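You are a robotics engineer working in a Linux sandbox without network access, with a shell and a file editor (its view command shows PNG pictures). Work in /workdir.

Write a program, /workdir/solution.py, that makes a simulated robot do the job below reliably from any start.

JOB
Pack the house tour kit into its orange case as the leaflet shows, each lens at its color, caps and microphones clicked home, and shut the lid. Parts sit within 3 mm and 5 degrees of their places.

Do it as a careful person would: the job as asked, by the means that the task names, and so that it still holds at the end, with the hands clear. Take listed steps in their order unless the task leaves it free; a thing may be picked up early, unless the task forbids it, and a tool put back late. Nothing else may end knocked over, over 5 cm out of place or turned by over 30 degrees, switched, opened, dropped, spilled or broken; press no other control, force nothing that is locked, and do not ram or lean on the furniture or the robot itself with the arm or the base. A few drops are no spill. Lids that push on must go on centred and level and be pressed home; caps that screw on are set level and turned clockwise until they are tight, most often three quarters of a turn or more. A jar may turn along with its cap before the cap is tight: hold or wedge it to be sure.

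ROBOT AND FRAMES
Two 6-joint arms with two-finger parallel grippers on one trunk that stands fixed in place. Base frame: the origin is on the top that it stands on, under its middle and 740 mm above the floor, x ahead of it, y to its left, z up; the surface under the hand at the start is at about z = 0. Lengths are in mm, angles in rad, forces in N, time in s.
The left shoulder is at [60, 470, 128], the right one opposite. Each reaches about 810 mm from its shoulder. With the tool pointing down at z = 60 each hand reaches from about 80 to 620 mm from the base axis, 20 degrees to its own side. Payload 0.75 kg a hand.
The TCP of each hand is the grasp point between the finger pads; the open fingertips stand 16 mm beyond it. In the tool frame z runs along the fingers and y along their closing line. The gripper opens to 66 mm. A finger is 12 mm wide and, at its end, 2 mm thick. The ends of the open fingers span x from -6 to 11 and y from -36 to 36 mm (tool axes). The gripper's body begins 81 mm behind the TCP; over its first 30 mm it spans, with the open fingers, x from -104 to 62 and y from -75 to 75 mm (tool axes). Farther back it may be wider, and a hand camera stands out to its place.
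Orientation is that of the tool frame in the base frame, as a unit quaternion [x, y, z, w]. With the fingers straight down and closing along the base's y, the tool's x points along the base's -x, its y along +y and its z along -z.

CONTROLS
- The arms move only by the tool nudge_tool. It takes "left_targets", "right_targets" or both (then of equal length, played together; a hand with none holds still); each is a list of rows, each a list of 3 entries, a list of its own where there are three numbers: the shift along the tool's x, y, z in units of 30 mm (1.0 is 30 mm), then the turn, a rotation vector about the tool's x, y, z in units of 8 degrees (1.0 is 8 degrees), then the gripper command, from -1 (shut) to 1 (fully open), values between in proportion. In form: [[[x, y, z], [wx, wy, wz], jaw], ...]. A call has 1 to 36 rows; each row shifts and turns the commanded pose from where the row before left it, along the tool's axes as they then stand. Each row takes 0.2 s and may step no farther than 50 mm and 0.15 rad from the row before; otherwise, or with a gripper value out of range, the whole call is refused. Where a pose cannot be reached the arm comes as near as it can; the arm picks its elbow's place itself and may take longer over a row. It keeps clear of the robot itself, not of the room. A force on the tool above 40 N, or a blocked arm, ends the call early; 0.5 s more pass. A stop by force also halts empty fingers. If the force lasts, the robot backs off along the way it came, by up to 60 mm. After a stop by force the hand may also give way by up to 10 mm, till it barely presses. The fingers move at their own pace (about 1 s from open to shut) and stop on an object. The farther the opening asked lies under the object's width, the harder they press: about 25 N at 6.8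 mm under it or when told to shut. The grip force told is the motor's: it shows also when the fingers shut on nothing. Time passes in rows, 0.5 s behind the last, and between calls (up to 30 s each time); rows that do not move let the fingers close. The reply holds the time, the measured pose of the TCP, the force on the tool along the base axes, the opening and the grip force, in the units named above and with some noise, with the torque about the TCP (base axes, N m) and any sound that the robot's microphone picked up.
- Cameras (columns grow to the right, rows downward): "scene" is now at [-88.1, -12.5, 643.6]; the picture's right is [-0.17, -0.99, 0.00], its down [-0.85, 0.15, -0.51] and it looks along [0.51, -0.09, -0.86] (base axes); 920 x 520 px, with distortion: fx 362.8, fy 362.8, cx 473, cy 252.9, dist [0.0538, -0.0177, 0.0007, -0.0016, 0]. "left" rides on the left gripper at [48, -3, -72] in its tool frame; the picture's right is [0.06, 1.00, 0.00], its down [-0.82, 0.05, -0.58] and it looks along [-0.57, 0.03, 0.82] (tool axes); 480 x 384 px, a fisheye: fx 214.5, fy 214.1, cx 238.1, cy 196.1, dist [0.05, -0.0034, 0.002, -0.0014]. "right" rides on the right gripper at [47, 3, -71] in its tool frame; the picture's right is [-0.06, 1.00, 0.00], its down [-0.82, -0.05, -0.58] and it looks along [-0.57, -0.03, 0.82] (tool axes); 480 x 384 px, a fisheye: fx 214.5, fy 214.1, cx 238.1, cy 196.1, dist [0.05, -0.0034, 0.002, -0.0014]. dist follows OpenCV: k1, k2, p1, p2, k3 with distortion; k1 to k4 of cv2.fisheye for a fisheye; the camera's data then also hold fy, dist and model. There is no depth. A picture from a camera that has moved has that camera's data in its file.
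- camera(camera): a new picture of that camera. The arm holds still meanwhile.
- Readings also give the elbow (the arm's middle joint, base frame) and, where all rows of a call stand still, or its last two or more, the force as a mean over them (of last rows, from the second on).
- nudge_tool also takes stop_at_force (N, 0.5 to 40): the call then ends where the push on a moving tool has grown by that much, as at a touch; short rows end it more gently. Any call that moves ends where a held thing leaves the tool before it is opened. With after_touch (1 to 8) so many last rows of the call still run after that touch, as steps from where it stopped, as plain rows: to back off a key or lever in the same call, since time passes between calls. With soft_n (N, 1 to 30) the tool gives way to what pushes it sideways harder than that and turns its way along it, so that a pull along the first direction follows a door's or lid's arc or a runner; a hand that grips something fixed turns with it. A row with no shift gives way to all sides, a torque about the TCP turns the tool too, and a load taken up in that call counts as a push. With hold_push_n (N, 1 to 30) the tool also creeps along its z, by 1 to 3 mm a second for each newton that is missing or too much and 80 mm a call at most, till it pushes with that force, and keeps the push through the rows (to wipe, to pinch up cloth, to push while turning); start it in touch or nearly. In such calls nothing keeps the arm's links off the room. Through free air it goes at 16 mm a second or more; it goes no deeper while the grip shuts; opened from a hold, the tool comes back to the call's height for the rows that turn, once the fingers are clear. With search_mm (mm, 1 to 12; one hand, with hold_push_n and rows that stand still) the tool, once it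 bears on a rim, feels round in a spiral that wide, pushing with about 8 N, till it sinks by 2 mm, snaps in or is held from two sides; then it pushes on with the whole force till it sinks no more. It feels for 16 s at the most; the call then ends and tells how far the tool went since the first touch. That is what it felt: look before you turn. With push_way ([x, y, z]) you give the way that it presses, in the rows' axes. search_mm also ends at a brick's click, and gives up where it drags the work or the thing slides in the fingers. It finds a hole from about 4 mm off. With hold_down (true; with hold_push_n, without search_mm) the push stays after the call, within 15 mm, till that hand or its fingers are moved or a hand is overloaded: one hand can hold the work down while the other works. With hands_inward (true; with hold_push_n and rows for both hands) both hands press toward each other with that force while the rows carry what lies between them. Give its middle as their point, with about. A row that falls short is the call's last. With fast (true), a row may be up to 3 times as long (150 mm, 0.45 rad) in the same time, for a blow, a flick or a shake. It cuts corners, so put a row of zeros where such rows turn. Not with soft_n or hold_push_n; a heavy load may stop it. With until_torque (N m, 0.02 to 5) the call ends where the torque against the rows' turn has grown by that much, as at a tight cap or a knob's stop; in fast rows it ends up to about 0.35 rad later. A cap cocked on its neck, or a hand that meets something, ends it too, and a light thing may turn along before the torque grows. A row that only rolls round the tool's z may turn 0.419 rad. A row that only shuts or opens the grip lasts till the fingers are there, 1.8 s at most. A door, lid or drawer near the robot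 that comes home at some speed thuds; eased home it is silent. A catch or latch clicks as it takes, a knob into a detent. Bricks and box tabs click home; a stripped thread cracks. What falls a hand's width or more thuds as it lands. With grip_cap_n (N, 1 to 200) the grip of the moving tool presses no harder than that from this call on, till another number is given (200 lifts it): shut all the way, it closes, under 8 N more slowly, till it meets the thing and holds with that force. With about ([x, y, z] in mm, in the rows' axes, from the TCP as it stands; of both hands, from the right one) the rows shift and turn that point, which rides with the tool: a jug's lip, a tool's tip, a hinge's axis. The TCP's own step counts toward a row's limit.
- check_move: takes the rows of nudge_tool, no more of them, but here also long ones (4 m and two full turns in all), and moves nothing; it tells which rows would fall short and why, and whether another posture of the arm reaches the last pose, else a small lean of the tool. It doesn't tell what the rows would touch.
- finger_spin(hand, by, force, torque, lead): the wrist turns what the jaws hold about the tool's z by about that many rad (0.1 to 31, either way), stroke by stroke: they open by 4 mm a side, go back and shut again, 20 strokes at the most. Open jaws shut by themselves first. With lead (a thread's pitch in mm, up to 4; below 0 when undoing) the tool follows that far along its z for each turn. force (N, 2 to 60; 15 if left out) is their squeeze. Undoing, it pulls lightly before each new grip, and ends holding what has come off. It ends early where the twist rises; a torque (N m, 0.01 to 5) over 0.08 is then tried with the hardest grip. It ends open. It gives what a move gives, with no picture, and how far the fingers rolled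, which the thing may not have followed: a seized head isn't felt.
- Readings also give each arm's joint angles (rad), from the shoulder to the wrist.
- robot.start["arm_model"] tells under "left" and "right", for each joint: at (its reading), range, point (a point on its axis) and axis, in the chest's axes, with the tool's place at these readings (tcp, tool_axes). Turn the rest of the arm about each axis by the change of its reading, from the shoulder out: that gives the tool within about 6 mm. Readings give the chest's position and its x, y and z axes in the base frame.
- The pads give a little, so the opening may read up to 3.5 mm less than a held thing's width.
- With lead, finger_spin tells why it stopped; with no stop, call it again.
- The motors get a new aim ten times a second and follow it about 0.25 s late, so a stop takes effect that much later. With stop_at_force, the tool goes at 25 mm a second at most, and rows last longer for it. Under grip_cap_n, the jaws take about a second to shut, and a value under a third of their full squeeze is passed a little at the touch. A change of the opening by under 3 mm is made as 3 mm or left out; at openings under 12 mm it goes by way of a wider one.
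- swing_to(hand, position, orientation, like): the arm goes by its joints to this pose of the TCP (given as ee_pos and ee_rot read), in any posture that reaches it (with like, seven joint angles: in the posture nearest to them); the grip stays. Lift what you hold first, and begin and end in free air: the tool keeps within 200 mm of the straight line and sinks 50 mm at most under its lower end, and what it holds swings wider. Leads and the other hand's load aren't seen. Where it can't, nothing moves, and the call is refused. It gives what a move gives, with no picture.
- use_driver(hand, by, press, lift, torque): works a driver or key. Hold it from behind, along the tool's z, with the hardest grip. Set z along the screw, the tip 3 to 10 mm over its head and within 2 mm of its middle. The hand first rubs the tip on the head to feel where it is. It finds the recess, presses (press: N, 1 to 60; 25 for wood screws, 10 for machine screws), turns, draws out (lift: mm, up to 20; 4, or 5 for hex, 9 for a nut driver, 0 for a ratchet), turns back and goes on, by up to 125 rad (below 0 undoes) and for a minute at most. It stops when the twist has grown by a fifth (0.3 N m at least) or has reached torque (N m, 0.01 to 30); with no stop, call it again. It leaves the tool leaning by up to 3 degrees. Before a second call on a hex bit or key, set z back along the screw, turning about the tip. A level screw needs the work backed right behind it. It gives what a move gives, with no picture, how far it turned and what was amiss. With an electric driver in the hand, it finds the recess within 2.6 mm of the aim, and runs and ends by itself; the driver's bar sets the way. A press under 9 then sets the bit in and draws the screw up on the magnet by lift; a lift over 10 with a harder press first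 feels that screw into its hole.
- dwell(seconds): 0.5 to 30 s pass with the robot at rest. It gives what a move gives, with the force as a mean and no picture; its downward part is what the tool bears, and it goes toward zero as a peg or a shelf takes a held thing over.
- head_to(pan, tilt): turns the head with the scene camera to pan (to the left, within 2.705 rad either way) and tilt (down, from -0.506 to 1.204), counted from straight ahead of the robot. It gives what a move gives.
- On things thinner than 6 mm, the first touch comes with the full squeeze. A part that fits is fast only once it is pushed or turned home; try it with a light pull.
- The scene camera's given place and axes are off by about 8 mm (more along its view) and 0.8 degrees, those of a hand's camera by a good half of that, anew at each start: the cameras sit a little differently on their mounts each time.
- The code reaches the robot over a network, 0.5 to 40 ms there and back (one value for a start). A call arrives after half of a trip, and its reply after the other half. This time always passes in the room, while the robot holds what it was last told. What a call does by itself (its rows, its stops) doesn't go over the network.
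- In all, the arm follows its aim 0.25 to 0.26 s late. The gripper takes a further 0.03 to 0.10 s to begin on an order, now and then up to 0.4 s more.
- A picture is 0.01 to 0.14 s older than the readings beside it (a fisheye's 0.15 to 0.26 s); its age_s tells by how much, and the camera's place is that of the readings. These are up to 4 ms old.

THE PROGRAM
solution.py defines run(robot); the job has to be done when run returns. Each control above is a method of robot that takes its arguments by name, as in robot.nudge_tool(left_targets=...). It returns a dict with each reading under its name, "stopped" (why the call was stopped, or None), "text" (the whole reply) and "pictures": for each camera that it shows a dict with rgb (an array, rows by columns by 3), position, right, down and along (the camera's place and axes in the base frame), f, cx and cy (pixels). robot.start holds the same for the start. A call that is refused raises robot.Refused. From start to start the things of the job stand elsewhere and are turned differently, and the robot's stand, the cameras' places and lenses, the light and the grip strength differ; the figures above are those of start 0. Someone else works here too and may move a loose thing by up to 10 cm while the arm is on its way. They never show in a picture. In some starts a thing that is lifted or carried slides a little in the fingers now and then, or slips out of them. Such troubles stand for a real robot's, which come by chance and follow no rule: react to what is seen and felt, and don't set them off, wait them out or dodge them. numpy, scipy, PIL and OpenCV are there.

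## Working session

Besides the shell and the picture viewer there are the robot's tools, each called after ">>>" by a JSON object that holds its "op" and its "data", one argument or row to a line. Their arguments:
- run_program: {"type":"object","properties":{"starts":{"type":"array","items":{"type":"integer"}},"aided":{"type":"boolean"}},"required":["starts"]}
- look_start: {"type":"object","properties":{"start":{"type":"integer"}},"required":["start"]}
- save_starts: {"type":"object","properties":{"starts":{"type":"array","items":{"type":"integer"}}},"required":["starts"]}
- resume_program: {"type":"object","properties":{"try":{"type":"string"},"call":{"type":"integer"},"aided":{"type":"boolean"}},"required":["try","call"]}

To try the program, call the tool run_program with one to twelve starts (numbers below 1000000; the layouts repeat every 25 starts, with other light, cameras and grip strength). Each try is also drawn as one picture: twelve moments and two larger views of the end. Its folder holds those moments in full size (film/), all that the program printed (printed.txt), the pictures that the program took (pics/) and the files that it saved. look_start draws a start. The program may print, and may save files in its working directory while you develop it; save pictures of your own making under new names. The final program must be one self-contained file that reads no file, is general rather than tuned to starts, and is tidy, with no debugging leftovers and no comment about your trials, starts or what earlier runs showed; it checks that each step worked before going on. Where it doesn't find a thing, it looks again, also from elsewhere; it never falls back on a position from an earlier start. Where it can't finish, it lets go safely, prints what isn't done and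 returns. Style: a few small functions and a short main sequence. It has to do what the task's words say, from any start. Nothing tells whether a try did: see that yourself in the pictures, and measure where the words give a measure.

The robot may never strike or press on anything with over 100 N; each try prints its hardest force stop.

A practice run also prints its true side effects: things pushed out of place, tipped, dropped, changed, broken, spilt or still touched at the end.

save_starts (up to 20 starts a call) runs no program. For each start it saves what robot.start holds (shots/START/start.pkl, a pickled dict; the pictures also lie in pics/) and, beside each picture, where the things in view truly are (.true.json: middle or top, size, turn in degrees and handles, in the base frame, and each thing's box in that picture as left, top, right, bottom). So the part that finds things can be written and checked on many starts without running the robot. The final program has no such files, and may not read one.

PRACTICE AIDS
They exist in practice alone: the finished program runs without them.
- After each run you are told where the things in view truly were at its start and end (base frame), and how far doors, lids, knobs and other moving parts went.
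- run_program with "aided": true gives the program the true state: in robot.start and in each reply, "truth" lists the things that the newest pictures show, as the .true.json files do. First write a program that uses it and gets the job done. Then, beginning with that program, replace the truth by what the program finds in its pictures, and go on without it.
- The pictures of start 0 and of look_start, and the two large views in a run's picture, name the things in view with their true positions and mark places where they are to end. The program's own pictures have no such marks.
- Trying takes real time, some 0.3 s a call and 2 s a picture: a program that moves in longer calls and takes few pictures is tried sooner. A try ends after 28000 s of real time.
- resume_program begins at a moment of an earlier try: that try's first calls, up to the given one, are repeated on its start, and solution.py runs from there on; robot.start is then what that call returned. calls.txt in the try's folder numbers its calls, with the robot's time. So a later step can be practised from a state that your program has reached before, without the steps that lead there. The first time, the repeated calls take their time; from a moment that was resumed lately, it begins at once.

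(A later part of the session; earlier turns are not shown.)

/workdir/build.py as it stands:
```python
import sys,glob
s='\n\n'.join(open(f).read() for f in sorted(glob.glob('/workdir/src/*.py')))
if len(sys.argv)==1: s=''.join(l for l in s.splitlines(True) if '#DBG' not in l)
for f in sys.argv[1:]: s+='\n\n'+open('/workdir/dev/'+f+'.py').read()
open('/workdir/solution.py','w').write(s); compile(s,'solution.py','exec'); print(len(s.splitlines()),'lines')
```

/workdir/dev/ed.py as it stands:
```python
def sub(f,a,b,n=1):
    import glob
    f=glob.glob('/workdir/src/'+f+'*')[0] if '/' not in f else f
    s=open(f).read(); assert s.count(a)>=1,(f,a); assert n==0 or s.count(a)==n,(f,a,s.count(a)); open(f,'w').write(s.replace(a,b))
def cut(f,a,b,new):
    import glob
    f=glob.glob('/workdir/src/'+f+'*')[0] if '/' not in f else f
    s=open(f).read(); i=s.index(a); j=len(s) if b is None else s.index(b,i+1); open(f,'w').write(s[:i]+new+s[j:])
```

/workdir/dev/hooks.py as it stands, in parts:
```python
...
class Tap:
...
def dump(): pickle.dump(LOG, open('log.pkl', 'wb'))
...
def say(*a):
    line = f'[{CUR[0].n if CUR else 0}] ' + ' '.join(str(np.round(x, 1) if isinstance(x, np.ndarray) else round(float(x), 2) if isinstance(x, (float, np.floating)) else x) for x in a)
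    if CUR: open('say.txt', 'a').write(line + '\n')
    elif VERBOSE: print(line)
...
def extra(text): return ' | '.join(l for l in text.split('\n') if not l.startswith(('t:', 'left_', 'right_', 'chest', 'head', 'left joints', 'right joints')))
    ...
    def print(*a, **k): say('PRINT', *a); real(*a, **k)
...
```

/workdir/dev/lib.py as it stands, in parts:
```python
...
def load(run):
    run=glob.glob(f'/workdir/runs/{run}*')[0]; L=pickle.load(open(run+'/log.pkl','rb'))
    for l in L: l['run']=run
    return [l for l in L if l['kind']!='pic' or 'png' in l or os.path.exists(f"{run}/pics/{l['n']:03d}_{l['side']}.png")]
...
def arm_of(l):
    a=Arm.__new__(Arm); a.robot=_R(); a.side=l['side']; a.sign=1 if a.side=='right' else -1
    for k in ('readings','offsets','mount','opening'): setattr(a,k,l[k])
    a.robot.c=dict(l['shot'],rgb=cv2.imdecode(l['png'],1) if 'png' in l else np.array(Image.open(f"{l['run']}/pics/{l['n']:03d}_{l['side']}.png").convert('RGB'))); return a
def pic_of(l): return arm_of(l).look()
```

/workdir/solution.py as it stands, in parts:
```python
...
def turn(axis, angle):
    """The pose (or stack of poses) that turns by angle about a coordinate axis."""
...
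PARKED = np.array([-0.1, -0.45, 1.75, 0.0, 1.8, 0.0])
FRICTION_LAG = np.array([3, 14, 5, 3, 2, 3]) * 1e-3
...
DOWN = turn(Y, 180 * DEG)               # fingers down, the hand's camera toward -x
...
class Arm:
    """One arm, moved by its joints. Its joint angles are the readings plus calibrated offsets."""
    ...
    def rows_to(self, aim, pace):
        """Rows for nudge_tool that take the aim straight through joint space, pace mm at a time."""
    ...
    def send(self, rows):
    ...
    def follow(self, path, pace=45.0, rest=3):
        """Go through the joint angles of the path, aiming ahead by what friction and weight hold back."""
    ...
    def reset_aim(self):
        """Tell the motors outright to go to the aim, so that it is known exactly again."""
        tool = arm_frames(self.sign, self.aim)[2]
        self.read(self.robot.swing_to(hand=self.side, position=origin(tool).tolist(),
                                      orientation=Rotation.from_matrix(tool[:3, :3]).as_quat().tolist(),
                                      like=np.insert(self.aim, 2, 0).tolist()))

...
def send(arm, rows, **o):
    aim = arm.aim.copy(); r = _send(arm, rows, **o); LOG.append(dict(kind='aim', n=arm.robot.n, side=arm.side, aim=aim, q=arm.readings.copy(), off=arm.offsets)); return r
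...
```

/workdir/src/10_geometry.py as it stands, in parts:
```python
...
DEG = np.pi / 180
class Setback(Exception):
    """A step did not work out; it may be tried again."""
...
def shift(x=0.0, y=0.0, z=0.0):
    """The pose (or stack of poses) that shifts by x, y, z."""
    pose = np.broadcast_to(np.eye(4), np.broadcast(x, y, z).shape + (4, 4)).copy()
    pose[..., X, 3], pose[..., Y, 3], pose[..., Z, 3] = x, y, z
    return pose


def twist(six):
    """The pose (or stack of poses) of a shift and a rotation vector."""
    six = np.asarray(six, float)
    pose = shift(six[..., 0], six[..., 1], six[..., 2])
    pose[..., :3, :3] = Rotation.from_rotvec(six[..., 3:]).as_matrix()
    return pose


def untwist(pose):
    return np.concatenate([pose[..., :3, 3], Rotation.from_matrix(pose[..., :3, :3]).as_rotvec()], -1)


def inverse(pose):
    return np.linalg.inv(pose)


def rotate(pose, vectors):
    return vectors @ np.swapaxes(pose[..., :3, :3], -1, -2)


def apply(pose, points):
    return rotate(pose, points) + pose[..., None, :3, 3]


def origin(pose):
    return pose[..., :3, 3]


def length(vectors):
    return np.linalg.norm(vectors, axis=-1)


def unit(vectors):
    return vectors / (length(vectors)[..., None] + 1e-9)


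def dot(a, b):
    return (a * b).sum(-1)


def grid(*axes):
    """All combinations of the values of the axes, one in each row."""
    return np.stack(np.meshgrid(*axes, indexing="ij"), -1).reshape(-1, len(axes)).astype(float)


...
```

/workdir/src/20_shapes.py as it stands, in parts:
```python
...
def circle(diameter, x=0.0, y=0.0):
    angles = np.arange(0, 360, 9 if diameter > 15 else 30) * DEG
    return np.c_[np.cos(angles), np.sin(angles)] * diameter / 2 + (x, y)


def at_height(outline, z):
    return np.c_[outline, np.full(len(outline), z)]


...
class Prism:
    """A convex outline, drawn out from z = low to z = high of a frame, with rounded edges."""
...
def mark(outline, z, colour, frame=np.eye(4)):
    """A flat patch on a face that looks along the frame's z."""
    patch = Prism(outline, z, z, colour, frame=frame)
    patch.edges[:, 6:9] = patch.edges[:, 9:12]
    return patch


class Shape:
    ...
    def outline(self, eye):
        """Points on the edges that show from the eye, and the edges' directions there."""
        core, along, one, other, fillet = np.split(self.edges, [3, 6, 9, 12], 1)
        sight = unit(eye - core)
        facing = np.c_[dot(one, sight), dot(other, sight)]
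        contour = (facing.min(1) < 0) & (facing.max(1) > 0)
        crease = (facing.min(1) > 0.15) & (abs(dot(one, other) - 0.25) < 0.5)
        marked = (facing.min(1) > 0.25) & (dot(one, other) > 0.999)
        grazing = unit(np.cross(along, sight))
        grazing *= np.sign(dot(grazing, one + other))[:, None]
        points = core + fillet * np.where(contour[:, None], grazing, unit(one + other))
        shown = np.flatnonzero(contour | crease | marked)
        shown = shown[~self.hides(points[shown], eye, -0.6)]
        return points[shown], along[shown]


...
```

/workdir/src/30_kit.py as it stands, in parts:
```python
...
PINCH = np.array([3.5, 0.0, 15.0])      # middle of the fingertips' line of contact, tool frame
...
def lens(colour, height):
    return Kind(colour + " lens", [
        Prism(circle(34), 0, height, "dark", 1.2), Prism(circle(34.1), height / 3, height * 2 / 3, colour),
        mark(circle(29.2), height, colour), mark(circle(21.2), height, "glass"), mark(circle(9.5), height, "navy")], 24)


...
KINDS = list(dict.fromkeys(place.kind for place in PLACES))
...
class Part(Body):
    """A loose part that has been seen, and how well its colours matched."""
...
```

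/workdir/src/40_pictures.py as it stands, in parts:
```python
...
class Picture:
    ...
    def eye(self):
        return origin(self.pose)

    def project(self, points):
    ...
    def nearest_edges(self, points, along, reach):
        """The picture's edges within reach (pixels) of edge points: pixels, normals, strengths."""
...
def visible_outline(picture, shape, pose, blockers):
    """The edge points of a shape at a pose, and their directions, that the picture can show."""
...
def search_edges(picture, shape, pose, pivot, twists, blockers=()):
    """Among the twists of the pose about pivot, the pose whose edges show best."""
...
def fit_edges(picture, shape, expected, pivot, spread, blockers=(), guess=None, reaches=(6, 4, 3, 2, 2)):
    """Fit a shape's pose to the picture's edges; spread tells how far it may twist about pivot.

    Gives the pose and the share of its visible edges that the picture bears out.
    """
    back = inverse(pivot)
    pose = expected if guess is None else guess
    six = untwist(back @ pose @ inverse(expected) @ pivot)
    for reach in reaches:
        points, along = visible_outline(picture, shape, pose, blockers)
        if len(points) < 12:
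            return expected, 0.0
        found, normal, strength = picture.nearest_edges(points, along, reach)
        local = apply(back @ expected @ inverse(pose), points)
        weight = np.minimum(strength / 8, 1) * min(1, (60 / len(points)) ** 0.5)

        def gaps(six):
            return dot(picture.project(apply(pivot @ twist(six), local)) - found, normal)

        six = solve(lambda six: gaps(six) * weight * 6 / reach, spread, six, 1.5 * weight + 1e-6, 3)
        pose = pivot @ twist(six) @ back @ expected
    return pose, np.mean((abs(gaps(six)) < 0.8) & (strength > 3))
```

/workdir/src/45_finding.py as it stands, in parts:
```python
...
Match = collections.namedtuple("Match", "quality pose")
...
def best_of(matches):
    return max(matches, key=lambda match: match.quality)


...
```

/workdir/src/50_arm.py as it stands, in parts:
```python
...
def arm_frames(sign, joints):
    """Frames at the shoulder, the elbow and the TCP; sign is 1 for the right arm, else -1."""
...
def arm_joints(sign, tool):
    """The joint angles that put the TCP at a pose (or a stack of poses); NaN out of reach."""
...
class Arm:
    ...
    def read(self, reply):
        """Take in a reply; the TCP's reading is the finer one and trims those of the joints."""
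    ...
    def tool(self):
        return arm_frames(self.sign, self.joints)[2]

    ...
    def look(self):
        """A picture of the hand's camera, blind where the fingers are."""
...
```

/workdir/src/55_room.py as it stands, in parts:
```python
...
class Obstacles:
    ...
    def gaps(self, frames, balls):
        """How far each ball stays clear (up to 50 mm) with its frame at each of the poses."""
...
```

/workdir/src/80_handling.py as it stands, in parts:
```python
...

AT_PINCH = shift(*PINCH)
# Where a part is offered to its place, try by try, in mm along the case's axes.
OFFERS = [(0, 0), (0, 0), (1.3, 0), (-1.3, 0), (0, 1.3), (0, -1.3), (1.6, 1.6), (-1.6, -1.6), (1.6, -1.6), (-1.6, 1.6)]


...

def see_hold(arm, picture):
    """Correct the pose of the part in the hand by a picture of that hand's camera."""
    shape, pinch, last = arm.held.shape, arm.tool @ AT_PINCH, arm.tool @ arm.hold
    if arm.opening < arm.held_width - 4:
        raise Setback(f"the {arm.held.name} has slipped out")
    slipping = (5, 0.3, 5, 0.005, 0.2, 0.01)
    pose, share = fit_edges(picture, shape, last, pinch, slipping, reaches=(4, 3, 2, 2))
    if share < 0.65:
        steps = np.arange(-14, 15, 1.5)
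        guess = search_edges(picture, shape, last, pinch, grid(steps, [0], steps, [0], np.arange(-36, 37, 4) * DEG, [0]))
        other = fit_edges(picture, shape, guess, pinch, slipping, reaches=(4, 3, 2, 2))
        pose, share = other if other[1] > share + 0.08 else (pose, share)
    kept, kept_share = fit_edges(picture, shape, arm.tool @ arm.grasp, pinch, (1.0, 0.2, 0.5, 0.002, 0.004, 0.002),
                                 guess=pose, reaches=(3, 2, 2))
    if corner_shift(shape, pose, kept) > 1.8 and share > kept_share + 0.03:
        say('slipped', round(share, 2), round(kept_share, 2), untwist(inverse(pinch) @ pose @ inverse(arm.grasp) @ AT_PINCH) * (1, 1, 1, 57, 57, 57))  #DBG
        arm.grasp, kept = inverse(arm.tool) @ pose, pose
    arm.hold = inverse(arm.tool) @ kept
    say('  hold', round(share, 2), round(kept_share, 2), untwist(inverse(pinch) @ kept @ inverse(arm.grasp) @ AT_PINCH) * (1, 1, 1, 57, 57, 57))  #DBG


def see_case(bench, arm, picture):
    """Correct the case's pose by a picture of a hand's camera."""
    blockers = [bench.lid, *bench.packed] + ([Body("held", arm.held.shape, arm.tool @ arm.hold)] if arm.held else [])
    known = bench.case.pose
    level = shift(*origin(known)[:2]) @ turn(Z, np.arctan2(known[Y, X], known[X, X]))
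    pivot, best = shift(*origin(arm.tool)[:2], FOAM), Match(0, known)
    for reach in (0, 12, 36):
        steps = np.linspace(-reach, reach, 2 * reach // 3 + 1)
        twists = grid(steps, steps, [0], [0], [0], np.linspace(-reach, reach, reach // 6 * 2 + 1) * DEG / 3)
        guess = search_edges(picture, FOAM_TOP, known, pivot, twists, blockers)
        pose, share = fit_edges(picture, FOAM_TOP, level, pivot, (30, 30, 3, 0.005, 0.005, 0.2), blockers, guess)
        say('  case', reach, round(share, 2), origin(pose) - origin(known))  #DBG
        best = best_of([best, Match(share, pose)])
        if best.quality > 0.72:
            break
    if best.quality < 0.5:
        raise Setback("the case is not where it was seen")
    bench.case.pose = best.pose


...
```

```bash
cd /workdir; cat > /tmp/e.py <<'E'
exec(open('/workdir/dev/ed.py').read())
sub('30','Prism(circle(34.1), height / 3, height * 2 / 3, colour)','Prism(circle(34.1), height - 20, height - 10, colour)')
sub('20','''"""Points on the edges that show from the eye, and the edges' directions there."""''','''"""Points on the edges that show from the eye, and the edges' directions, shortened where they are soft."""''')
sub('20','''        return points[shown], along[shown]
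''','''        return points[shown], (along / (1 + 2 * fillet * crease[:, None]))[shown]
''')
sub('40','weight = np.minimum(strength / 8, 1) * min(1, (60 / len(points)) ** 0.5)','weight = length(along) * np.minimum(strength / 8, 1) * min(1, (60 / len(points)) ** 0.5)')
sub('40','return pose, np.mean((abs(gaps(six)) < 0.8) & (strength > 3))','return pose, np.average((abs(gaps(six)) < 0.8) & (strength > 3), weights=length(along))')
E
python3 /tmp/e.py; cat > dev/holdset.py <<'E'
exec(open('/workdir/dev/all.py').read())
KN={k.name:k for k in KINDS}
out=[]
for run in sys.argv[1:]:
    L=[l for l in load(run) if l['kind']=='pic' and l['held']]; g0=None; c=0
    for l in L:
        if l['tag']=='take': g0=l['grasp']; c=0
        c+=1
        if c<=4: out.append(dict(l,g0=g0))
pickle.dump(out,open('/workdir/dev/holdset.pkl','wb')); print(len(out))
E
python3 dev/holdset.py 019_start18 019_start7 019_start6
cat > dev/h4.py <<'E'
exec(open('/workdir/dev/all.py').read())
KN={k.name:k for k in KINDS}
for l in pickle.load(open('/workdir/dev/holdset.pkl','rb')):
    kind=KN[l['held']]; p=pic_of(l); tool=l['tool']; pinch=tool@AT_PINCH; e=tool@l['g0']
    s=f"{l['run'][-2:]} {l['n']:4d} {l['held'][:6]:6s} {l['tag'][:4]}"
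    for sp in ((1.0,.2,.5,.002,.004,.002),(3,.3,3,.004,.06,.004)):
        pose,sh=fit_edges(p,kind.shape,e,pinch,sp,reaches=(4,3,2,2)); d=untwist(inverse(pinch)@pose@inverse(e)@pinch)
        s+=f" |{sh:.2f} {d[0]:4.1f} {d[2]:4.1f} {d[4]/DEG:4.1f}"
    print(s)
E
python3 dev/h4.py | pr -2 -t -w 130
```

```text
112
18   50 tripod take |0.92 -0.4	0.5 -0.2 |0.91 -0.4  0.7 -0.4	 t7   96 camera line |0.84 -0.0	 0.1  0.1 |0.82 -0.1  0.2  0.2
18   52 tripod line |0.81 -0.2	0.5 -0.1 |0.80 -0.2  0.6 -0.2	 t7  103 camera line |0.71 -0.1	 0.4  0.1 |0.69 -0.3  0.6  0.7
18   54 tripod line |0.87 -0.3	0.5 -0.1 |0.90 -0.3  0.7 -0.3	 t7  130 light	take |1.00 -0.0 -0.3  0.1 |1.00 -0.1 -0.3  0.3
18   64 tripod line |0.77  0.2 -0.1  0.1 |0.78 -0.0 -0.3  0.5	 t7  132 light	line |0.80 -0.0 -0.1  0.2 |0.77 -0.0  0.0  0.6
18  222 tripod take |0.91 -0.4 -0.1 -0.1 |0.89 -0.4 -0.0 -0.1	 t7  134 light	line |0.85 -0.0 -0.5  0.2 |0.83 -0.0 -0.6  0.4
18  224 tripod line |0.92 -0.6 -0.3  0.0 |0.93 -0.6 -0.4  0.1	 t7  145 light	line |0.64  0.0	 0.0  0.4 |0.83 -0.1 -0.9  2.6
18  226 tripod line |0.89 -0.6 -0.3  0.0 |0.90 -0.6 -0.4  0.1	 t7  259 batter take |1.00 -0.4	 0.4 -0.0 |1.00 -0.4  0.5 -0.1
18  233 tripod line |0.63  0.7 -0.8 -0.3 |0.67	0.7 -0.7 -0.5	 t7  261 batter line |0.87 -0.5	 0.6 -0.0 |0.94 -0.7  0.9 -0.5
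18  257 camera take |0.80 -0.4	0.3 -0.1 |0.81 -0.4  0.3 -0.2	 t7  263 batter line |0.88  1.1 -0.5  0.0 |0.94	 1.3 -1.0 -0.4
18  259 camera line |0.72 -0.4	0.7  0.2 |0.81 -0.6  0.9  0.8	 t7  273 batter line |0.94 -0.5 -0.1  0.0 |0.94 -0.4 -0.1 -0.0
18  261 camera line |0.69 -0.3	0.5  0.1 |0.75 -0.5  0.7  0.6	 t7  347 batter take |0.99 -0.5	 0.3  0.2 |0.98 -1.3  0.8  2.4
18  270 camera line |0.64 -0.5	0.7  0.1 |0.71 -0.7  1.0  0.6	 t7  349 batter line |0.97  0.0 -0.0  0.1 |1.00 -0.4  0.2  1.6
18  382 batter take |0.80 -0.6	0.6  0.0 |0.76 -2.5  1.7  5.0	 t7  351 batter line |0.97  0.1 -0.2  0.1 |1.00 -0.3 -0.1  1.5
18  389 batter put_ |0.98  0.0 -0.2 -0.1 |1.00	0.6 -0.4 -1.7	 t7  361 batter line |0.95 -0.2 -0.0 -0.0 |0.95 -0.0 -0.1 -0.6
18  410 batter take |0.98 -1.0 -0.6 -0.1 |1.00 -0.5 -0.9 -1.6	 t7  389 blue l take |0.53 -0.1 -0.9 -0.2 |0.55	 0.1 -1.5 -1.0
18  412 batter line |1.00 -1.2 -0.1  0.1 |0.98 -1.9  0.1  2.6	 t7  391 blue l line |0.66  1.2 -2.4  0.2 |0.77	 1.9 -3.1  3.2
18  414 batter line |1.00 -1.1 -0.3  0.1 |0.98 -1.5 -0.2  1.5	 t7  393 blue l line |0.67  1.2 -2.6  0.2 |0.75	 1.9 -3.1  3.6
18  423 batter line |1.00 -1.2 -0.1  0.1 |0.98 -1.6  0.0  1.4	 t7  403 blue l line |0.66  1.1 -2.4  0.2 |0.77	 2.0 -3.2  3.4
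18  550 batter take |0.97 -0.2	0.5 -0.1 |0.99 -0.1  0.6 -0.4	 t7  454 green	take |0.83 -0.5 -1.1  0.5 |0.84 -0.5 -1.1  1.2
18  552 batter line |0.95 -0.3 -0.3  0.3 |1.00 -0.9  0.1  1.7	 t7  456 green	line |0.75 -0.5 -1.0  0.4 |0.75 -0.5 -1.1  1.2
18  554 batter line |0.97 -0.5 -0.0  0.2 |1.00 -0.9  0.3  1.6	 t7  458 green	line |0.76 -0.5 -1.0  0.5 |0.75 -0.5 -1.0  1.5
18  565 batter line |0.97 -0.6	0.0  0.1 |0.97 -0.7  0.1  0.5	 t7  464 green	line |0.72 -0.5 -1.1  0.5 |0.77 -0.4 -1.1  1.4
18  623 blue l take |0.79 -0.2 -0.7  0.4 |0.77 -0.3 -0.6  1.0	 t7  486 red le take |0.61  0.5 -1.9  0.1 |0.75	 1.2 -2.5  2.7
18  625 blue l line |0.70 -0.1 -0.9  0.4 |0.73 -0.2 -0.8  1.7	 t7  488 red le line |0.72  0.6 -1.8  0.3 |0.76	 1.1 -2.3  2.9
18  627 blue l line |0.72 -0.0 -1.0  0.5 |0.73 -0.1 -1.0  1.4	 t7  490 red le line |0.71  0.6 -1.9  0.2 |0.76	 1.2 -2.4  3.1
18  638 blue l line |0.63 -0.1 -0.8  0.5 |0.68 -0.2 -0.6  1.9	 t7  500 red le line |0.66  0.3 -1.4  0.0 |0.73	 1.2 -2.4  3.1
18  662 green  take |0.74  0.2	0.2  0.3 |0.79	0.0  0.5  1.4	 t7  561 cap	take |1.00 -0.0 -0.2  0.0 |1.00 -0.0 -0.2  0.3
18  664 green  line |0.63  0.1	0.3  0.3 |0.72 -0.3  1.4  2.2	 t7  563 cap	line |0.70 -0.2 -0.0  0.0 |0.77 -0.2 -0.2  1.5
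18  666 green  line |0.69  0.3	0.2  0.4 |0.70 -0.1  1.1  2.2	 t7  565 cap	line |0.65 -0.3	 0.1  0.0 |0.71 -0.3 -0.1  1.3
18  674 green  line |0.63  0.3	0.0  0.4 |0.67 -0.1  1.0  2.6	 t7  571 cap	line |0.68  0.3 -0.7 -0.0 |0.70	 0.3 -0.6 -1.3
18  695 red le take |0.81 -0.8 -1.0  0.4 |0.81 -0.9 -0.9  1.0	 t7  733 charge take |0.70 -0.1 -0.0  0.1 |0.67 -0.4  1.1 -1.9
18  697 red le line |0.73 -0.8 -0.8  0.3 |0.75 -0.9 -0.8  1.2	 t7  735 charge line |0.91  0.8 -0.7 -0.2 |0.91	 0.9 -0.6 -0.5
18  699 red le line |0.72 -0.8 -0.8  0.3 |0.75 -0.9 -0.8  1.3	 t7  737 charge line |0.91  0.9 -0.7 -0.2 |0.90	 0.9 -0.7 -0.4
18  706 red le line |0.64 -1.2 -0.3 -0.1 |0.69 -1.1 -0.5 -0.9	 t7  744 charge line |0.87  0.5 -1.0 -0.7 |0.91	 0.8 -0.8 -2.3
18  731 cap    take |0.93 -0.1 -1.1 -0.1 |0.93 -0.1 -1.1 -0.5	 t7  864 charge take |0.85 -0.5 -1.1 -0.3 |0.85 -0.3 -1.0 -1.1
18  733 cap    line |0.61 -0.3 -0.4 -0.1 |0.60 -0.4 -0.5 -1.6	 t7  866 charge line |0.90 -0.4 -1.2 -0.2 |0.88 -0.2 -1.2 -1.0
18  735 cap    line |0.70 -0.4 -0.8 -0.1 |0.75 -0.5 -0.5 -1.4	 t7  868 charge line |0.91 -0.4 -1.2 -0.2 |0.88 -0.2 -1.2 -0.9
18  746 cap    line |0.64  0.1 -1.6 -0.1 |0.74	0.2 -1.9 -0.6	 t7  876 charge line |0.90 -0.6 -1.5 -0.3 |0.90 -0.3 -1.3 -1.7
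18  898 charge take |0.77 -0.1 -0.6 -0.1 |0.80 -0.1 -0.5 -0.5	 t7  993 charge take |0.87 -0.1 -0.7 -0.2 |0.87	 0.1 -0.7 -0.7
18  900 charge line |0.80  0.1 -0.8 -0.2 |0.83	0.1 -0.7 -0.6	 t7  995 charge line |0.91 -0.0 -0.7 -0.3 |0.89	 0.1 -0.6 -0.9
18  902 charge line |0.80  0.1 -0.7 -0.1 |0.80	0.1 -0.7 -0.5	 t7  997 charge line |0.92 -0.0 -0.8 -0.2 |0.89	 0.1 -0.7 -0.8
18  912 charge line |0.82  0.0 -0.7 -0.1 |0.83	0.1 -0.7 -0.5	 t7 1005 charge line |0.88 -0.7 -1.3 -0.9 |0.93 -0.1 -1.0 -3.2
18  933 microp take |0.83 -1.4	0.0  0.2 |0.92	0.2 -2.1  2.6	 t7 1133 charge take |0.86  0.1 -0.1 -0.2 |0.87	 0.2 -0.1 -0.6
18  935 microp put_ |0.78 -0.7 -0.7  0.3 |0.94 -0.0 -1.7  2.6	 t7 1135 charge line |0.88  0.2 -0.1 -0.2 |0.88	 0.2 -0.1 -0.6
18  954 microp take |0.85 -0.2	0.1  0.1 |0.91 -0.9  1.4 -0.5	 t7 1137 charge line |0.89  0.2 -0.2 -0.2 |0.88	 0.3 -0.3 -0.4
18  956 microp put_ |0.91 -0.4	0.4  0.2 |0.95	0.2 -0.8  1.0	 t7 1147 charge line |0.86 -0.1 -0.6 -0.3 |0.91	 0.2 -0.4 -1.4
18  975 microp take |0.86 -0.3	1.2  0.1 |0.92 -1.6  2.8  3.3	 t7 1273 charge take |0.84 -0.1 -1.1 -0.2 |0.85 -0.1 -1.1 -0.6
18  977 microp line |0.97  0.3	1.1 -0.1 |0.96	0.0  1.6  0.0	 t7 1275 charge line |0.90 -0.2 -1.1 -0.2 |0.88 -0.1 -1.0 -1.0
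18  979 microp line |0.93  0.3	0.9  0.0 |0.93 -0.0  1.5  0.5	 t7 1277 charge line |0.90 -0.2 -1.1 -0.2 |0.87 -0.1 -1.1 -0.9
18  990 microp line |0.83  0.1	1.1  0.0 |0.86 -0.4  2.4  0.5	 t7 1286 charge line |0.92 -0.4 -1.3 -0.2 |0.89 -0.1 -1.2 -1.3
t7   55 tripod take |0.97  0.9	2.3  0.4 |0.96	0.9  2.3  0.5	 t7 1451 microp take |0.95 -0.0 -0.7 -0.3 |1.00	 0.1 -0.8 -2.0
t7   57 tripod line |0.90  1.0	2.2  0.5 |0.54	0.7  1.1 -3.2	 t7 1453 microp put_ |0.92 -0.2	 0.2 -0.1 |0.97 -0.2  0.1 -0.5
t7   59 tripod line |0.91  0.9	2.4  0.3 |0.89	0.9  2.5  0.4	 t7 1476 microp take |1.00 -0.3	 0.1  0.0 |1.00 -0.4  0.3  0.4
t7   67 tripod line |0.60 -0.2	1.3  0.1 |0.87	0.1  1.9  1.7	 t7 1478 microp line |0.70 -0.1 -0.1 -0.1 |0.92	 0.6 -2.8  1.1
t7   91 camera take |0.86 -0.0 -0.1  0.1 |0.87 -0.0 -0.1  0.1	 t7 1480 microp line |0.92 -0.2 -0.2  0.0 |0.92 -0.3  0.1  0.7
t7   94 camera line |0.82 -0.0	0.2  0.1 |0.81 -0.1  0.3  0.3	 t7 1487 microp line |0.92 -0.3	 0.5 -0.1 |0.95 -0.4  0.7 -1.3
```

```bash
cd /workdir; cat > dev/h5.py <<'E'
exec(open('/workdir/dev/all.py').read())
KN={k.name:k for k in KINDS}
for l in pickle.load(open('/workdir/dev/holdset.pkl','rb')):
    if 'lens' not in l['held'] or l['tag']=='x': continue
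    kind=KN[l['held']]; p=pic_of(l); tool=l['tool']; pinch=tool@AT_PINCH; e=tool@l['g0']
    pose,sh=fit_edges(p,kind.shape,e,pinch,(1.5,.3,.01,.002,.002,.002),reaches=(4,3,2,2)); d=untwist(inverse(pinch)@pose@inverse(e)@pinch)
    P,A=visible_outline(p,kind.shape,pose,[]); f,n,st=p.nearest_edges(P,A,2.5); loc=apply(inverse(pose),P); r=length(loc[:,:2]); h=kind.size[2]
    out=rotate(pose,at_height(unit(loc[:,:2]),0)); g=dot(p.project(P+out)-p.project(P),n); res=dot(f-p.project(P),n)/g
    s=f"{l['run'][-2:]} {l['n']:4d} {l['held'][:6]:6s} {sh:.2f} x{d[0]:4.1f}"
    for name,m in (('navy',r<6),('glass',(r>6)&(r<12)),('ring',(r>12)&(r<15)),('top',(r>15)&(loc[:,2]>h-2)),('side',(r>15)&(loc[:,2]<h-2)&(abs(rotate(inverse(pose),A)[:,2])>.9)),('foot',(r>15)&(loc[:,2]<2))):
        m=m&(st>3); s+=f" {name} {np.median(res[m]) if m.any() else np.nan:5.2f}({m.sum()})"
    print(s)
E
python3 dev/h5.py
```

```text
18  623 blue l 0.74 x-0.5 navy -0.03(12) glass  0.36(40) ring -0.18(29) top -0.02(25) side  0.17(23) foot  0.26(15)
18  625 blue l 0.56 x-0.7 navy -0.06(12) glass  0.39(40) ring -0.25(30) top -0.04(25) side  0.02(22) foot  0.63(15)
18  627 blue l 0.59 x-0.6 navy  0.03(12) glass  0.36(40) ring -0.24(30) top -0.07(25) side  0.04(22) foot  0.67(15)
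18  638 blue l 0.58 x-0.6 navy  0.05(12) glass  0.35(40) ring -0.18(29) top -0.06(24) side -0.32(23) foot  0.55(15)
18  662 green  0.73 x 0.3 navy -0.16(12) glass  0.14(40) ring -0.65(30) top -0.17(23) side  0.08(20) foot  0.13(14)
18  664 green  0.59 x 0.2 navy -0.12(12) glass  0.09(40) ring -0.63(30) top -0.33(24) side -0.16(20) foot  0.36(15)
18  666 green  0.67 x 0.3 navy -0.16(12) glass  0.13(40) ring -0.65(29) top -0.45(24) side -0.23(20) foot  0.35(15)
18  674 green  0.62 x 0.3 navy -0.12(12) glass  0.09(40) ring -0.65(30) top -0.60(24) side  0.31(20) foot  0.09(15)
18  695 red le 0.68 x-1.2 navy  0.00(12) glass  0.42(40) ring -0.27(31) top -0.25(26) side  0.29(19) foot  0.35(17)
18  697 red le 0.59 x-1.1 navy -0.10(12) glass  0.40(40) ring -0.23(31) top -0.74(25) side  0.11(19) foot  0.38(17)
18  699 red le 0.58 x-1.1 navy -0.10(11) glass  0.41(40) ring -0.27(31) top -0.65(26) side  0.08(19) foot  0.51(16)
18  706 red le 0.63 x-1.3 navy -0.01(12) glass  0.43(40) ring -0.36(31) top -0.40(26) side  0.03(19) foot -0.34(16)
t7  389 blue l 0.50 x-0.4 navy  0.13(12) glass  0.51(40) ring -0.06(29) top  0.37(26) side   nan(0) foot   nan(0)
t7  391 blue l 0.47 x-0.3 navy  0.10(12) glass  0.52(40) ring  0.00(29) top  0.43(26) side   nan(0) foot   nan(0)
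t7  393 blue l 0.48 x-0.4 navy  0.10(12) glass  0.52(40) ring -0.02(29) top  0.33(26) side   nan(0) foot   nan(0)
t7  403 blue l 0.51 x-0.4 navy  0.11(12) glass  0.51(40) ring -0.05(29) top  0.22(26) side   nan(0) foot   nan(0)
t7  454 green  0.55 x-1.1 navy -0.02(12) glass  0.35(40) ring -0.09(28) top  0.19(23) side  0.32(14) foot  0.42(14)
t7  456 green  0.57 x-1.1 navy  0.03(12) glass  0.39(40) ring -0.20(28) top  0.22(24) side  0.27(14) foot  0.44(14)
t7  458 green  0.53 x-1.1 navy -0.09(12) glass  0.39(40) ring -0.15(28) top  0.22(24) side  0.22(14) foot  0.49(14)
t7  464 green  0.49 x-1.2 navy  0.01(12) glass  0.39(40) ring -0.16(28) top  0.17(23) side -0.43(13) foot  0.65(13)
t7  486 red le 0.51 x-0.6 navy  0.06(12) glass  0.39(40) ring -0.14(31) top  0.35(26) side   nan(0) foot   nan(0)
t7  488 red le 0.45 x-0.4 navy  0.08(12) glass  0.38(40) ring -0.16(31) top  0.52(27) side   nan(0) foot   nan(0)
t7  490 red le 0.49 x-0.5 navy  0.05(12) glass  0.39(40) ring -0.16(31) top  0.47(26) side   nan(0) foot   nan(0)
t7  500 red le 0.55 x-0.5 navy -0.00(12) glass  0.41(40) ring -0.15(31) top  0.25(26) side   nan(0) foot   nan(0)
```

```bash
cd /workdir; cat > /tmp/e.py <<'E'
exec(open('/workdir/dev/ed.py').read())
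sub('30','mark(circle(29.2), height, colour), mark(circle(21.2), height, "glass")','mark(circle(28.8), height, colour), mark(circle(21.9), height, "glass")')
cut('80','def see_hold','def see_case','''def see_hold(arm, picture):
    """Correct the pose of the part in the hand by a picture of that hand's camera, allowing for a slip."""
    if arm.opening < arm.held_width - 4:
        raise Setback(f"the {arm.held.name} has slipped out")
    shape, pinch, gripped = arm.held.shape, arm.tool @ AT_PINCH, arm.tool @ arm.grasp
    steps = np.arange(-12, 13, 1.5)
    searched = [search_edges(picture, shape, gripped, pinch, grid(steps, [0], steps, [0], pitches * DEG, [0]))
                for pitches in (np.zeros(1), np.arange(-36, 37, 3))]
    matches = []
    for start, spread, odds in ((gripped, FIRM, 0), (gripped, SLIDING, SL[0]), (searched[0], SLIDING, SL[1]), (searched[1], SLIDING, SL[2])):
        pose, share = fit_edges(picture, shape, start, pinch, spread, reaches=(4, 3, 2, 2))
        matches.append(Match(share - odds, pose))
    best = best_of(matches)
    arm.hold = inverse(arm.tool) @ best.pose
    say('  hold' if best is matches[0] else 'slipped', np.array([m.quality * 100 for m in matches]).round(), untwist(inverse(pinch) @ best.pose @ inverse(arm.grasp) @ AT_PINCH) * (1, 1, 1, 57, 57, 57))  #DBG
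    arm.matches = matches  #DBG
    if best is not matches[0]:
        arm.grasp = arm.hold


''')
sub('80','AT_PINCH = shift(*PINCH)\n','AT_PINCH = shift(*PINCH)\nFIRM, SLIDING = (1.0, 0.2, 0.3, 0.002, 0.004, 0.002), (3, 0.3, 3, 0.004, 0.06, 0.004)\nSL = (0, 0, 0)\n')
E
python3 /tmp/e.py; cat > dev/h6.py <<'E'
exec(open('/workdir/dev/all.py').read())
from multiprocessing import Pool
KN={k.name:k for k in KINDS}
PERT=[(0,0,0),(0,3,0),(0,6,0),(3,0,0),(-4,2,0),(0,0,6),(0,0,-6),(0,3,12),(2,4,-15),(0,0,25)]
def one(l):
    kind=KN[l['held']]; a=arm_of(l); p=a.look(); a.held=Part(kind,1,None); a.held_width=a.opening; res=[]
    a.grasp=l['g0']; see_hold(a,p); ref=a.matches[0].pose
    for x,z,w in PERT:
        a.grasp=AT_PINCH@inverse(twist((x,0,z,0,w*DEG,0)))@inverse(AT_PINCH)@l['g0']; see_hold(a,p)
        res.append([(m.quality,length((origin(m.pose)-origin(ref))[:2]),abs(origin(m.pose)-origin(ref))[2],length(untwist(inverse(ref)@m.pose)[3:])/DEG) for m in a.matches])
    return res
S=pickle.load(open('/workdir/dev/holdset.pkl','rb'))
with Pool(os.cpu_count()) as P: R=np.array(P.map(one,S))
pickle.dump((R,[l['held'] for l in S],PERT),open('/workdir/dev/h6.pkl','wb'))
E
nproc; time OMP_NUM_THREADS=1 python3 dev/h6.py; cat > dev/h7.py <<'E'
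import pickle,numpy as np
np.set_printoptions(precision=2,suppress=True,linewidth=200)
R,names,PERT=pickle.load(open('/workdir/dev/h6.pkl','rb')); print(PERT); names=np.array(names)
for pen in [(0,9,9,9),(0,0,0,0),(0,.1,.1,.15),(0,.15,.1,.2),(0,.15,.15,.2),(0,.15,.15,.25),(0,.2,.2,.25),(0,9,.1,.2),(0,9,.15,.2)]:
    k=(R[...,0]-pen).argmax(-1); B=np.take_along_axis(R,k[...,None,None],2)[:,:,0]
    ok=(B[...,1]<1)&(B[...,3]<3)&(B[...,2]<3); print(pen,ok.mean(0), 'gross',((B[...,1]>2)|(B[...,3]>5)).mean(0))
pen=(0,.15,.15,.2);k=(R[...,0]-pen).argmax(-1); B=np.take_along_axis(R,k[...,None,None],2)[:,:,0]; ok=(B[...,1]<1)&(B[...,3]<3)&(B[...,2]<3)
for n in sorted(set(names)): print(n,ok[names==n].mean(0))
E
python3 dev/h7.py
```

```text
2
[(0, 0, 0), (0, 3, 0), (0, 6, 0), (3, 0, 0), (-4, 2, 0), (0, 0, 6), (0, 0, -6), (0, 3, 12), (2, 4, -15), (0, 0, 25)]
(0, 9, 9, 9) [1.   0.75 0.   0.46 0.17 0.   0.   0.   0.   0.  ] gross [0.   0.02 0.19 0.4  0.72 0.98 1.   1.   1.   1.  ]
(0, 0, 0, 0) [0.83 0.77 0.77 0.76 0.75 0.71 0.79 0.62 0.56 0.42] gross [0.1  0.12 0.13 0.13 0.21 0.25 0.12 0.31 0.36 0.52]
(0, 0.1, 0.1, 0.15) [0.94 0.83 0.77 0.75 0.76 0.64 0.71 0.59 0.55 0.42] gross [0.04 0.04 0.12 0.14 0.18 0.31 0.23 0.34 0.36 0.54]
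(0, 0.15, 0.1, 0.2) [0.94 0.85 0.78 0.75 0.75 0.62 0.67 0.59 0.53 0.4 ] gross [0.03 0.04 0.12 0.15 0.19 0.35 0.28 0.33 0.4  0.56]
(0, 0.15, 0.15, 0.2) [0.97 0.81 0.77 0.74 0.76 0.56 0.64 0.57 0.54 0.42] gross [0.   0.04 0.09 0.15 0.18 0.38 0.31 0.36 0.37 0.54]
(0, 0.15, 0.15, 0.25) [0.97 0.81 0.77 0.74 0.75 0.55 0.63 0.56 0.52 0.4 ] gross [0.   0.04 0.08 0.15 0.18 0.4  0.32 0.38 0.4  0.56]
(0, 0.2, 0.2, 0.25) [0.98 0.81 0.73 0.71 0.74 0.46 0.59 0.54 0.53 0.42] gross [0.   0.03 0.08 0.16 0.18 0.5  0.37 0.39 0.38 0.54]
(0, 9, 0.1, 0.2) [0.94 0.84 0.78 0.75 0.76 0.53 0.63 0.59 0.53 0.41] gross [0.03 0.04 0.11 0.14 0.19 0.44 0.3  0.34 0.4  0.58]
(0, 9, 0.15, 0.2) [0.96 0.82 0.78 0.74 0.76 0.46 0.6  0.57 0.54 0.43] gross [0.   0.04 0.07 0.15 0.18 0.49 0.35 0.36 0.38 0.56]
battery [1.   0.44 0.83 0.83 0.94 0.33 0.28 0.67 0.39 0.17]
blue lens [1.   1.   0.75 0.88 0.5  0.5  0.5  0.   0.25 0.  ]
camera [1.   1.   1.   1.   1.   0.75 0.75 0.75 0.88 0.5 ]
cap [1.   1.   0.38 0.38 0.38 0.12 0.5  0.5  0.25 0.  ]
charger [1.   1.   0.96 0.96 0.96 0.88 1.   0.88 0.96 0.96]
green lens [1.   0.88 1.   0.88 0.75 0.5  0.88 0.   0.   0.  ]
light [0.75 0.75 0.75 0.75 0.75 0.25 0.5  0.5  0.75 0.  ]
microphone [0.93 0.57 0.43 0.43 0.43 0.36 0.36 0.29 0.29 0.14]
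red lens [1.   0.88 0.5  0.5  0.5  0.5  0.5  0.5  0.5  0.5 ]
tripod [0.92 0.83 0.83 0.58 0.92 0.92 0.92 0.92 0.75 0.92]
real	1m43.033s
user	2m59.994s
sys	0m16.459s
```

```bash
cd /workdir; cat > dev/j1.py <<'E'
exec(open('/workdir/dev/all.py').read())
rows=[]
for run in sys.argv[1:]:
    L=load(run); homes={int(l.split(']')[0][1:]) for l in open(L[0]['run']+'/say.txt') if '   home' in l}
    A={l['n']:l for l in L if l['kind']=='aim'}
    for n in sorted(homes):
        if n-1 in homes and n in A and n-1 in A:
            a,b=A[n-1],A[n]; s=1 if a['side']=='right' else -1; q=b['q']+b['off']; T=arm_frames(s,q)[2]; amp=q-arm_joints(s,shift(z=15)@T)
            J=np.array([(apply(arm_frames(s,q+1e-3*e)[2],np.array([[3.5,0,45]]))-apply(T,np.array([[3.5,0,45]])))[0] for e in np.eye(6)])
            rows.append(np.r_[amp*1e3,((b['aim']-b['q'])-(a['aim']-a['q']))*1e3,(b['aim']-a['aim'])*1e3,length(J[:,:2]),(b['aim']-b['q'])*1e3])
R=np.array(rows); print(len(R))
for j in range(6):
    amp,dl,da,lev,lag=R[:,j],R[:,6+j],R[:,12+j],R[:,18+j],R[:,24+j]
    print('joint',j,'lever',lev.mean().round(2),'lag sd/sqrt2',(dl.std()/1.414).round(2),'lateral',((dl*lev).std()/1.414).round(2),'slope dlag/daim',np.polyfit(da,dl,1)[0].round(2))
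    for lo,hi in ((0,3),(3,8),(8,15),(15,25),(25,35),(35,99)):
        m=(abs(amp)>=lo)&(abs(amp)<hi)
        if m.sum()>4: print('    amp',lo,hi,m.sum(),'sd',(dl[m].std()/1.414).round(2),'slope',np.polyfit(da[m],dl[m],1)[0].round(2),'lag+',np.mean(lag[m&(amp>0)]).round(1),'lag-',np.mean(lag[m&(amp<0)]).round(1))
E
python3 -W ignore dev/j1.py 019_start18 019_start7 019_start6
```

```text
245
joint 0 lever 0.51 lag sd/sqrt2 0.76 lateral 0.37 slope dlag/daim -0.22
    amp 0 3 245 sd 0.76 slope -0.22 lag+ 0.8 lag- 0.5
joint 1 lever 0.1 lag sd/sqrt2 2.52 lateral 0.24 slope dlag/daim -0.22
    amp 0 3 55 sd 2.13 slope -0.36 lag+ -20.8 lag- -22.7
    amp 3 8 33 sd 2.27 slope -0.31 lag+ -19.0 lag- -38.6
    amp 8 15 80 sd 2.17 slope -0.3 lag+ -8.3 lag- -37.8
    amp 15 25 49 sd 2.83 slope -0.74 lag+ -6.9 lag- -37.4
    amp 25 35 21 sd 3.43 slope -0.21 lag+ -3.5 lag- -29.9
    amp 35 99 7 sd 3.19 slope 0.59 lag+ -2.0 lag- -37.0
joint 2 lever 0.29 lag sd/sqrt2 6.38 lateral 1.62 slope dlag/daim -0.79
    amp 15 25 27 sd 2.41 slope -0.53 lag+ 0.5 lag- nan
    amp 25 35 106 sd 3.93 slope -0.71 lag+ -1.3 lag- nan
    amp 35 99 102 sd 8.53 slope -1.08 lag+ -2.8 lag- nan
joint 3 lever 0.23 lag sd/sqrt2 1.39 lateral 0.3 slope dlag/daim -1.2
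    amp 0 3 223 sd 1.13 slope -0.94 lag+ 1.0 lag- -0.2
    amp 8 15 17 sd 3.12 slope -2.94 lag+ 3.9 lag- -6.1
joint 4 lever 0.24 lag sd/sqrt2 4.56 lateral 1.1 slope dlag/daim -0.74
    amp 25 35 5 sd 3.3 slope -1.35 lag+ nan lag- -3.0
    amp 35 99 240 sd 4.58 slope -0.73 lag+ nan lag- -2.1
joint 5 lever 0.0 lag sd/sqrt2 2.62 lateral 0.01 slope dlag/daim -1.36
    amp 0 3 172 sd 2.19 slope -1.45 lag+ 1.4 lag- 2.5
    amp 3 8 48 sd 2.65 slope -1.82 lag+ 4.1 lag- -1.2
    amp 15 25 9 sd 3.58 slope -1.58 lag+ -2.8 lag- 0.9
    amp 25 35 5 sd 1.94 slope -0.28 lag+ 1.0 lag- 8.2
    amp 35 99 9 sd 6.44 slope -0.91 lag+ 0.1 lag- nan
```

```bash
cd /workdir; cat > dev/j2.py <<'E'
exec(open('/workdir/dev/all.py').read())
L=load(sys.argv[1]); A={l['n']:l for l in L if l['kind']=='aim'}; C={l['n']:l for l in L if l['kind']=='call'}
a0=None
for n in range(int(sys.argv[2]),int(sys.argv[3])):
    if n in A:
        a=A[n]; a0=a0 or a; c=C[n]
        print(n,list(c['args'].values()),round(c['reply']['t'],2),'aim',((a['aim']-a0['aim'])*1e3).round(0)[:5],'q',((a['q']-a0['aim'])*1e3).round(0)[:5],'lag',((a['aim']-a['q'])*1e3).round(0)[:5],extra(c['reply']['text'])[:60])
E
python3 dev/j2.py 019_start18 53 106
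```

```text
53 [4] 138.2 aim [0. 0. 0. 0. 0.] q [ 2. 37. 10. -1.  1.] lag [ -2. -37. -10.   1.  -1.] 
55 [7] 140.3 aim [  3.  12.  42.  -2. -46.] q [  2.  32.  70.  -2. -58.] lag [  1. -19. -28.   0.  12.] 
56 [7] 142.2 aim [  3.  14.  32.  -1. -36.] q [  2.  32.  43.  -2. -35.] lag [  1. -18. -11.   1.  -1.] 
57 [7] 144.1 aim [  3.  16.  37.   0. -42.] q [  2.  31.  46.  -2. -43.] lag [  1. -15.  -9.   2.   2.] 
58 [7] 146.1 aim [  3.  18.  40.   1. -42.] q [  3.  32.  43.  -2. -32.] lag [  0. -13.  -2.   3. -10.] 
59 [7] 148.0 aim [  3.  20.  46.   2. -50.] q [  2.  32.  59.  -0. -55.] lag [  0. -11. -13.   2.   5.] 
60 [1] 148.8 aim [  3.  21.  51.   2. -56.] q [  2.  32.  58.  -0. -53.] lag [  0. -11.  -7.   2.  -3.] 
61 [1] 149.5 aim [  3.  22.  56.   2. -62.] q [  2.  32.  59.  -0. -55.] lag [  0. -10.  -3.   2.  -7.] 
62 [1] 150.2 aim [  3.  22.  61.   2. -67.] q [  3.  32.  66.   0. -63.] lag [ -0. -10.  -5.   2.  -5.] 
63 [1] 151.0 aim [  3.  23.  66.   2. -73.] q [  2.  33.  72.   0. -70.] lag [ 1. -9. -7.  1. -3.] 
65 [5] 152.6 aim [  2.  16.   2.   2. -11.] q [  2.  34.  31.   0. -24.] lag [  1. -18. -29.   2.  14.] 
66 [4] 153.9 aim [ 1. -2. -5.  8.  0.] q [ 3. 34. 16.  1. -9.] lag [ -2. -36. -22.   7.   9.] 
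68 [7] 156.0 aim [  1.  14.  39.   3. -40.] q [  3.  33.  41.   1. -35.] lag [ -2. -19.  -2.   2.  -5.] 
69 [7] 157.9 aim [  0.  14.  47.   3. -48.] q [  3.  33.  52.   1. -42.] lag [ -2. -18.  -4.   2.  -5.] 
70 [7] 159.9 aim [ -0.  15.  48.   3. -50.] q [  3.  32.  66.   1. -57.] lag [ -3. -17. -18.   2.   7.] 
71 [7] 161.8 aim [ -1.  17.  38.   2. -42.] q [  2.  32.  48.   1. -45.] lag [ -2. -15. -10.   1.   3.] 
72 [7] 163.8 aim [ -1.  18.  41.   2. -42.] q [  1.  33.  40.   0. -38.] lag [ -2. -15.   1.   2.  -5.] 
73 [7] 165.7 aim [ -1.  19.  50.   2. -48.] q [  1.  33.  69.   0. -58.] lag [ -2. -14. -19.   2.  10.] 
74 [7] 167.6 aim [ -1.  20.  39.   2. -39.] q [  1.  32.  62.   0. -51.] lag [ -2. -13. -23.   2.  11.] 
75 [1] 168.4 aim [ -1.  20.  44.   2. -44.] q [  1.  32.  62.   0. -51.] lag [ -2. -12. -19.   2.   6.] 
76 [1] 169.1 aim [ -1.  21.  48.   2. -49.] q [  1.  32.  62.   0. -53.] lag [ -2. -12. -14.   2.   4.] 
77 [1] 169.8 aim [ -1.  21.  52.   2. -54.] q [  1.  33.  62.   0. -58.] lag [ -2. -11. -10.   2.   4.] 
78 [1] 170.6 aim [ -1.  22.  56.   2. -59.] q [  1.  32.  63.   1. -60.] lag [ -2. -10.  -7.   1.   2.] 
80 [5] 172.2 aim [ -1.  16. -16.   3.   6.] q [ 0. 34. 11.  1. -3.] lag [ -1. -18. -27.   2.  10.] 
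81 [3] 173.4 aim [  1.  16. -22.   6.   6.] q [ 1. 34. -2.  1.  2.] lag [  0. -18. -19.   4.   4.] 
83 [7] 175.4 aim [  2.  22.  30.   4. -38.] q [  1.  33.  31.   1. -32.] lag [  1. -11.  -1.   3.  -6.] 
84 [7] 177.3 aim [  3.  26.  37.   5. -44.] q [  3.  39.  50.   1. -47.] lag [ -1. -12. -13.   3.   3.] 
85 [7] 179.3 aim [  3.  27.  32.   5. -39.] q [  4.  39.  38.   1. -39.] lag [ -1. -13.  -6.   3.  -0.] 
86 [1] 180.0 aim [  3.  27.  37.   5. -45.] q [  4.  39.  43.   1. -45.] lag [ -1. -12.  -6.   3.  -0.] 
87 [1] 180.8 aim [  3.  28.  42.   5. -51.] q [  4.  39.  53.   1. -53.] lag [ -1. -11. -11.   3.   1.] 
88 [1] 181.5 aim [  3.  29.  48.   5. -57.] q [  4.  40.  53.   1. -56.] lag [ -1. -11.  -5.   3.  -2.] 
89 [1] 182.2 aim [  3.  29.  53.   5. -63.] q [  4.  39.  55.   1. -59.] lag [ -1. -10.  -2.   3.  -4.] 
90 [1] 183.0 aim [  3.  30.  58.   5. -69.] q [  4.  40.  55.   1. -63.] lag [ -1. -10.   3.   3.  -6.] 
92 [5] 184.6 aim [  3.  24. -16.   5.  -1.] q [ 3. 43. -4.  1. -1.] lag [ -0. -19. -13.   3.  -0.] 
93 [4] 186.0 aim [ -4.  -6.  19.   6. -12.] q [ -0.  36.  22.   3. -12.] lag [ -4. -43.  -3.   3.   0.] 
95 [6] 187.8 aim [ -2.   2.  62.   4. -55.] q [ -0.  34.  62.   3. -48.] lag [ -2. -32.   0.   1.  -8.] 
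96 [10] 190.3 aim [ -3.  -3.  64.   4. -60.] q [ -0.  12.  71.   3. -55.] lag [ -2. -16.  -6.   0.  -5.] 
97 [7] 192.3 aim [ -3.   7.  61.   3. -59.] q [ -1.  22.  57.   3. -51.] lag [ -3. -15.   4.  -0.  -9.] 
98 [7] 194.2 aim [ -4.  10.  67.   2. -62.] q [ -1.  21.  82.  -0. -68.] lag [ -3. -11. -16.   2.   5.] 
99 [7] 196.2 aim [ -4.  14.  56.   2. -53.] q [ -0.  27.  49.   0. -44.] lag [ -4. -13.   7.   2.  -9.] 
100 [7] 198.1 aim [ -4.  14.  67.   3. -61.] q [ -2.  26.  78.   0. -62.] lag [ -3. -12. -11.   3.   2.] 
101 [7] 200.0 aim [ -4.  14.  58.   3. -55.] q [ -2.  27.  71.   0. -58.] lag [ -3. -12. -13.   3.   2.] 
102 [1] 200.8 aim [ -4.  15.  62.   3. -60.] q [ -2.  27.  72.   0. -61.] lag [ -3. -12.  -9.   3.   0.] 
103 [1] 201.5 aim [ -4.  16.  67.   3. -65.] q [ -2.  27.  75.   0. -65.] lag [ -3. -11.  -9.   3.  -0.] 
104 [1] 202.3 aim [ -4.  16.  71.   3. -70.] q [ -2.  27.  77.   0. -67.] lag [ -3. -10.  -6.   3.  -3.] 
105 [1] 203.0 aim [ -4.  17.  75.   3. -75.] q [ -1.  27.  80.   0. -74.] lag [ -3. -10.  -5.   3.  -1.] 
```

```bash
cd /workdir; cat > dev/x5.py <<'E'
def _run(robot):
    arm = Arm(robot, 'right'); arm.follow([arm.joints - (0, 0.35, 0, 0, 0, 0), PARKED], rest=0); arm.reset_aim()
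    out = []
    for pos, R in (((330, -150, 200), DOWN), ((420, -60, 190), turn(Z, 1.0) @ DOWN), ((260, -250, 190), turn(X, .3) @ DOWN)):
        goal = shift(*pos) @ R; arm.follow([arm_joints(1, shift(z=30) @ goal)])
        for name, prof in (('P0', (7.5, 0, 0)), ('P1', (9, 5, 2.5, 1, .3, 0)), ('P2', (12, 9, 6, 3, 0)), ('P3', (7, 3, 1, 0))):
            for rep in range(7):
                lo, hi = arm_joints(1, goal), arm_joints(1, shift(z=15) @ goal); s = np.sign(lo - hi) * (abs(lo - hi) > .003) * FRICTION_LAG
                rows = arm.rows_to(hi + arm.sag - s, 12) + arm.rows_to(hi + arm.sag + s, 12)
                for h in prof: rows += arm.rows_to(lo + (hi - lo) * h / 15 + arm.sag + s, 20)
                arm.send(rows); r = [arm.readings]
                if rep > 3:
                    for k in range(1, 5): arm.send(arm.rows_to(lo - (hi - lo) * 2 * k / 15 + arm.sag + s, 20)); r.append(arm.readings)
                out.append((pos, name, rep, lo, r))
    pickle.dump(out, open('x5.pkl', 'wb'))
E
cp solution.py /tmp/sol_prev.py; python3 build.py hooks x5
```

```text
1812 lines
```

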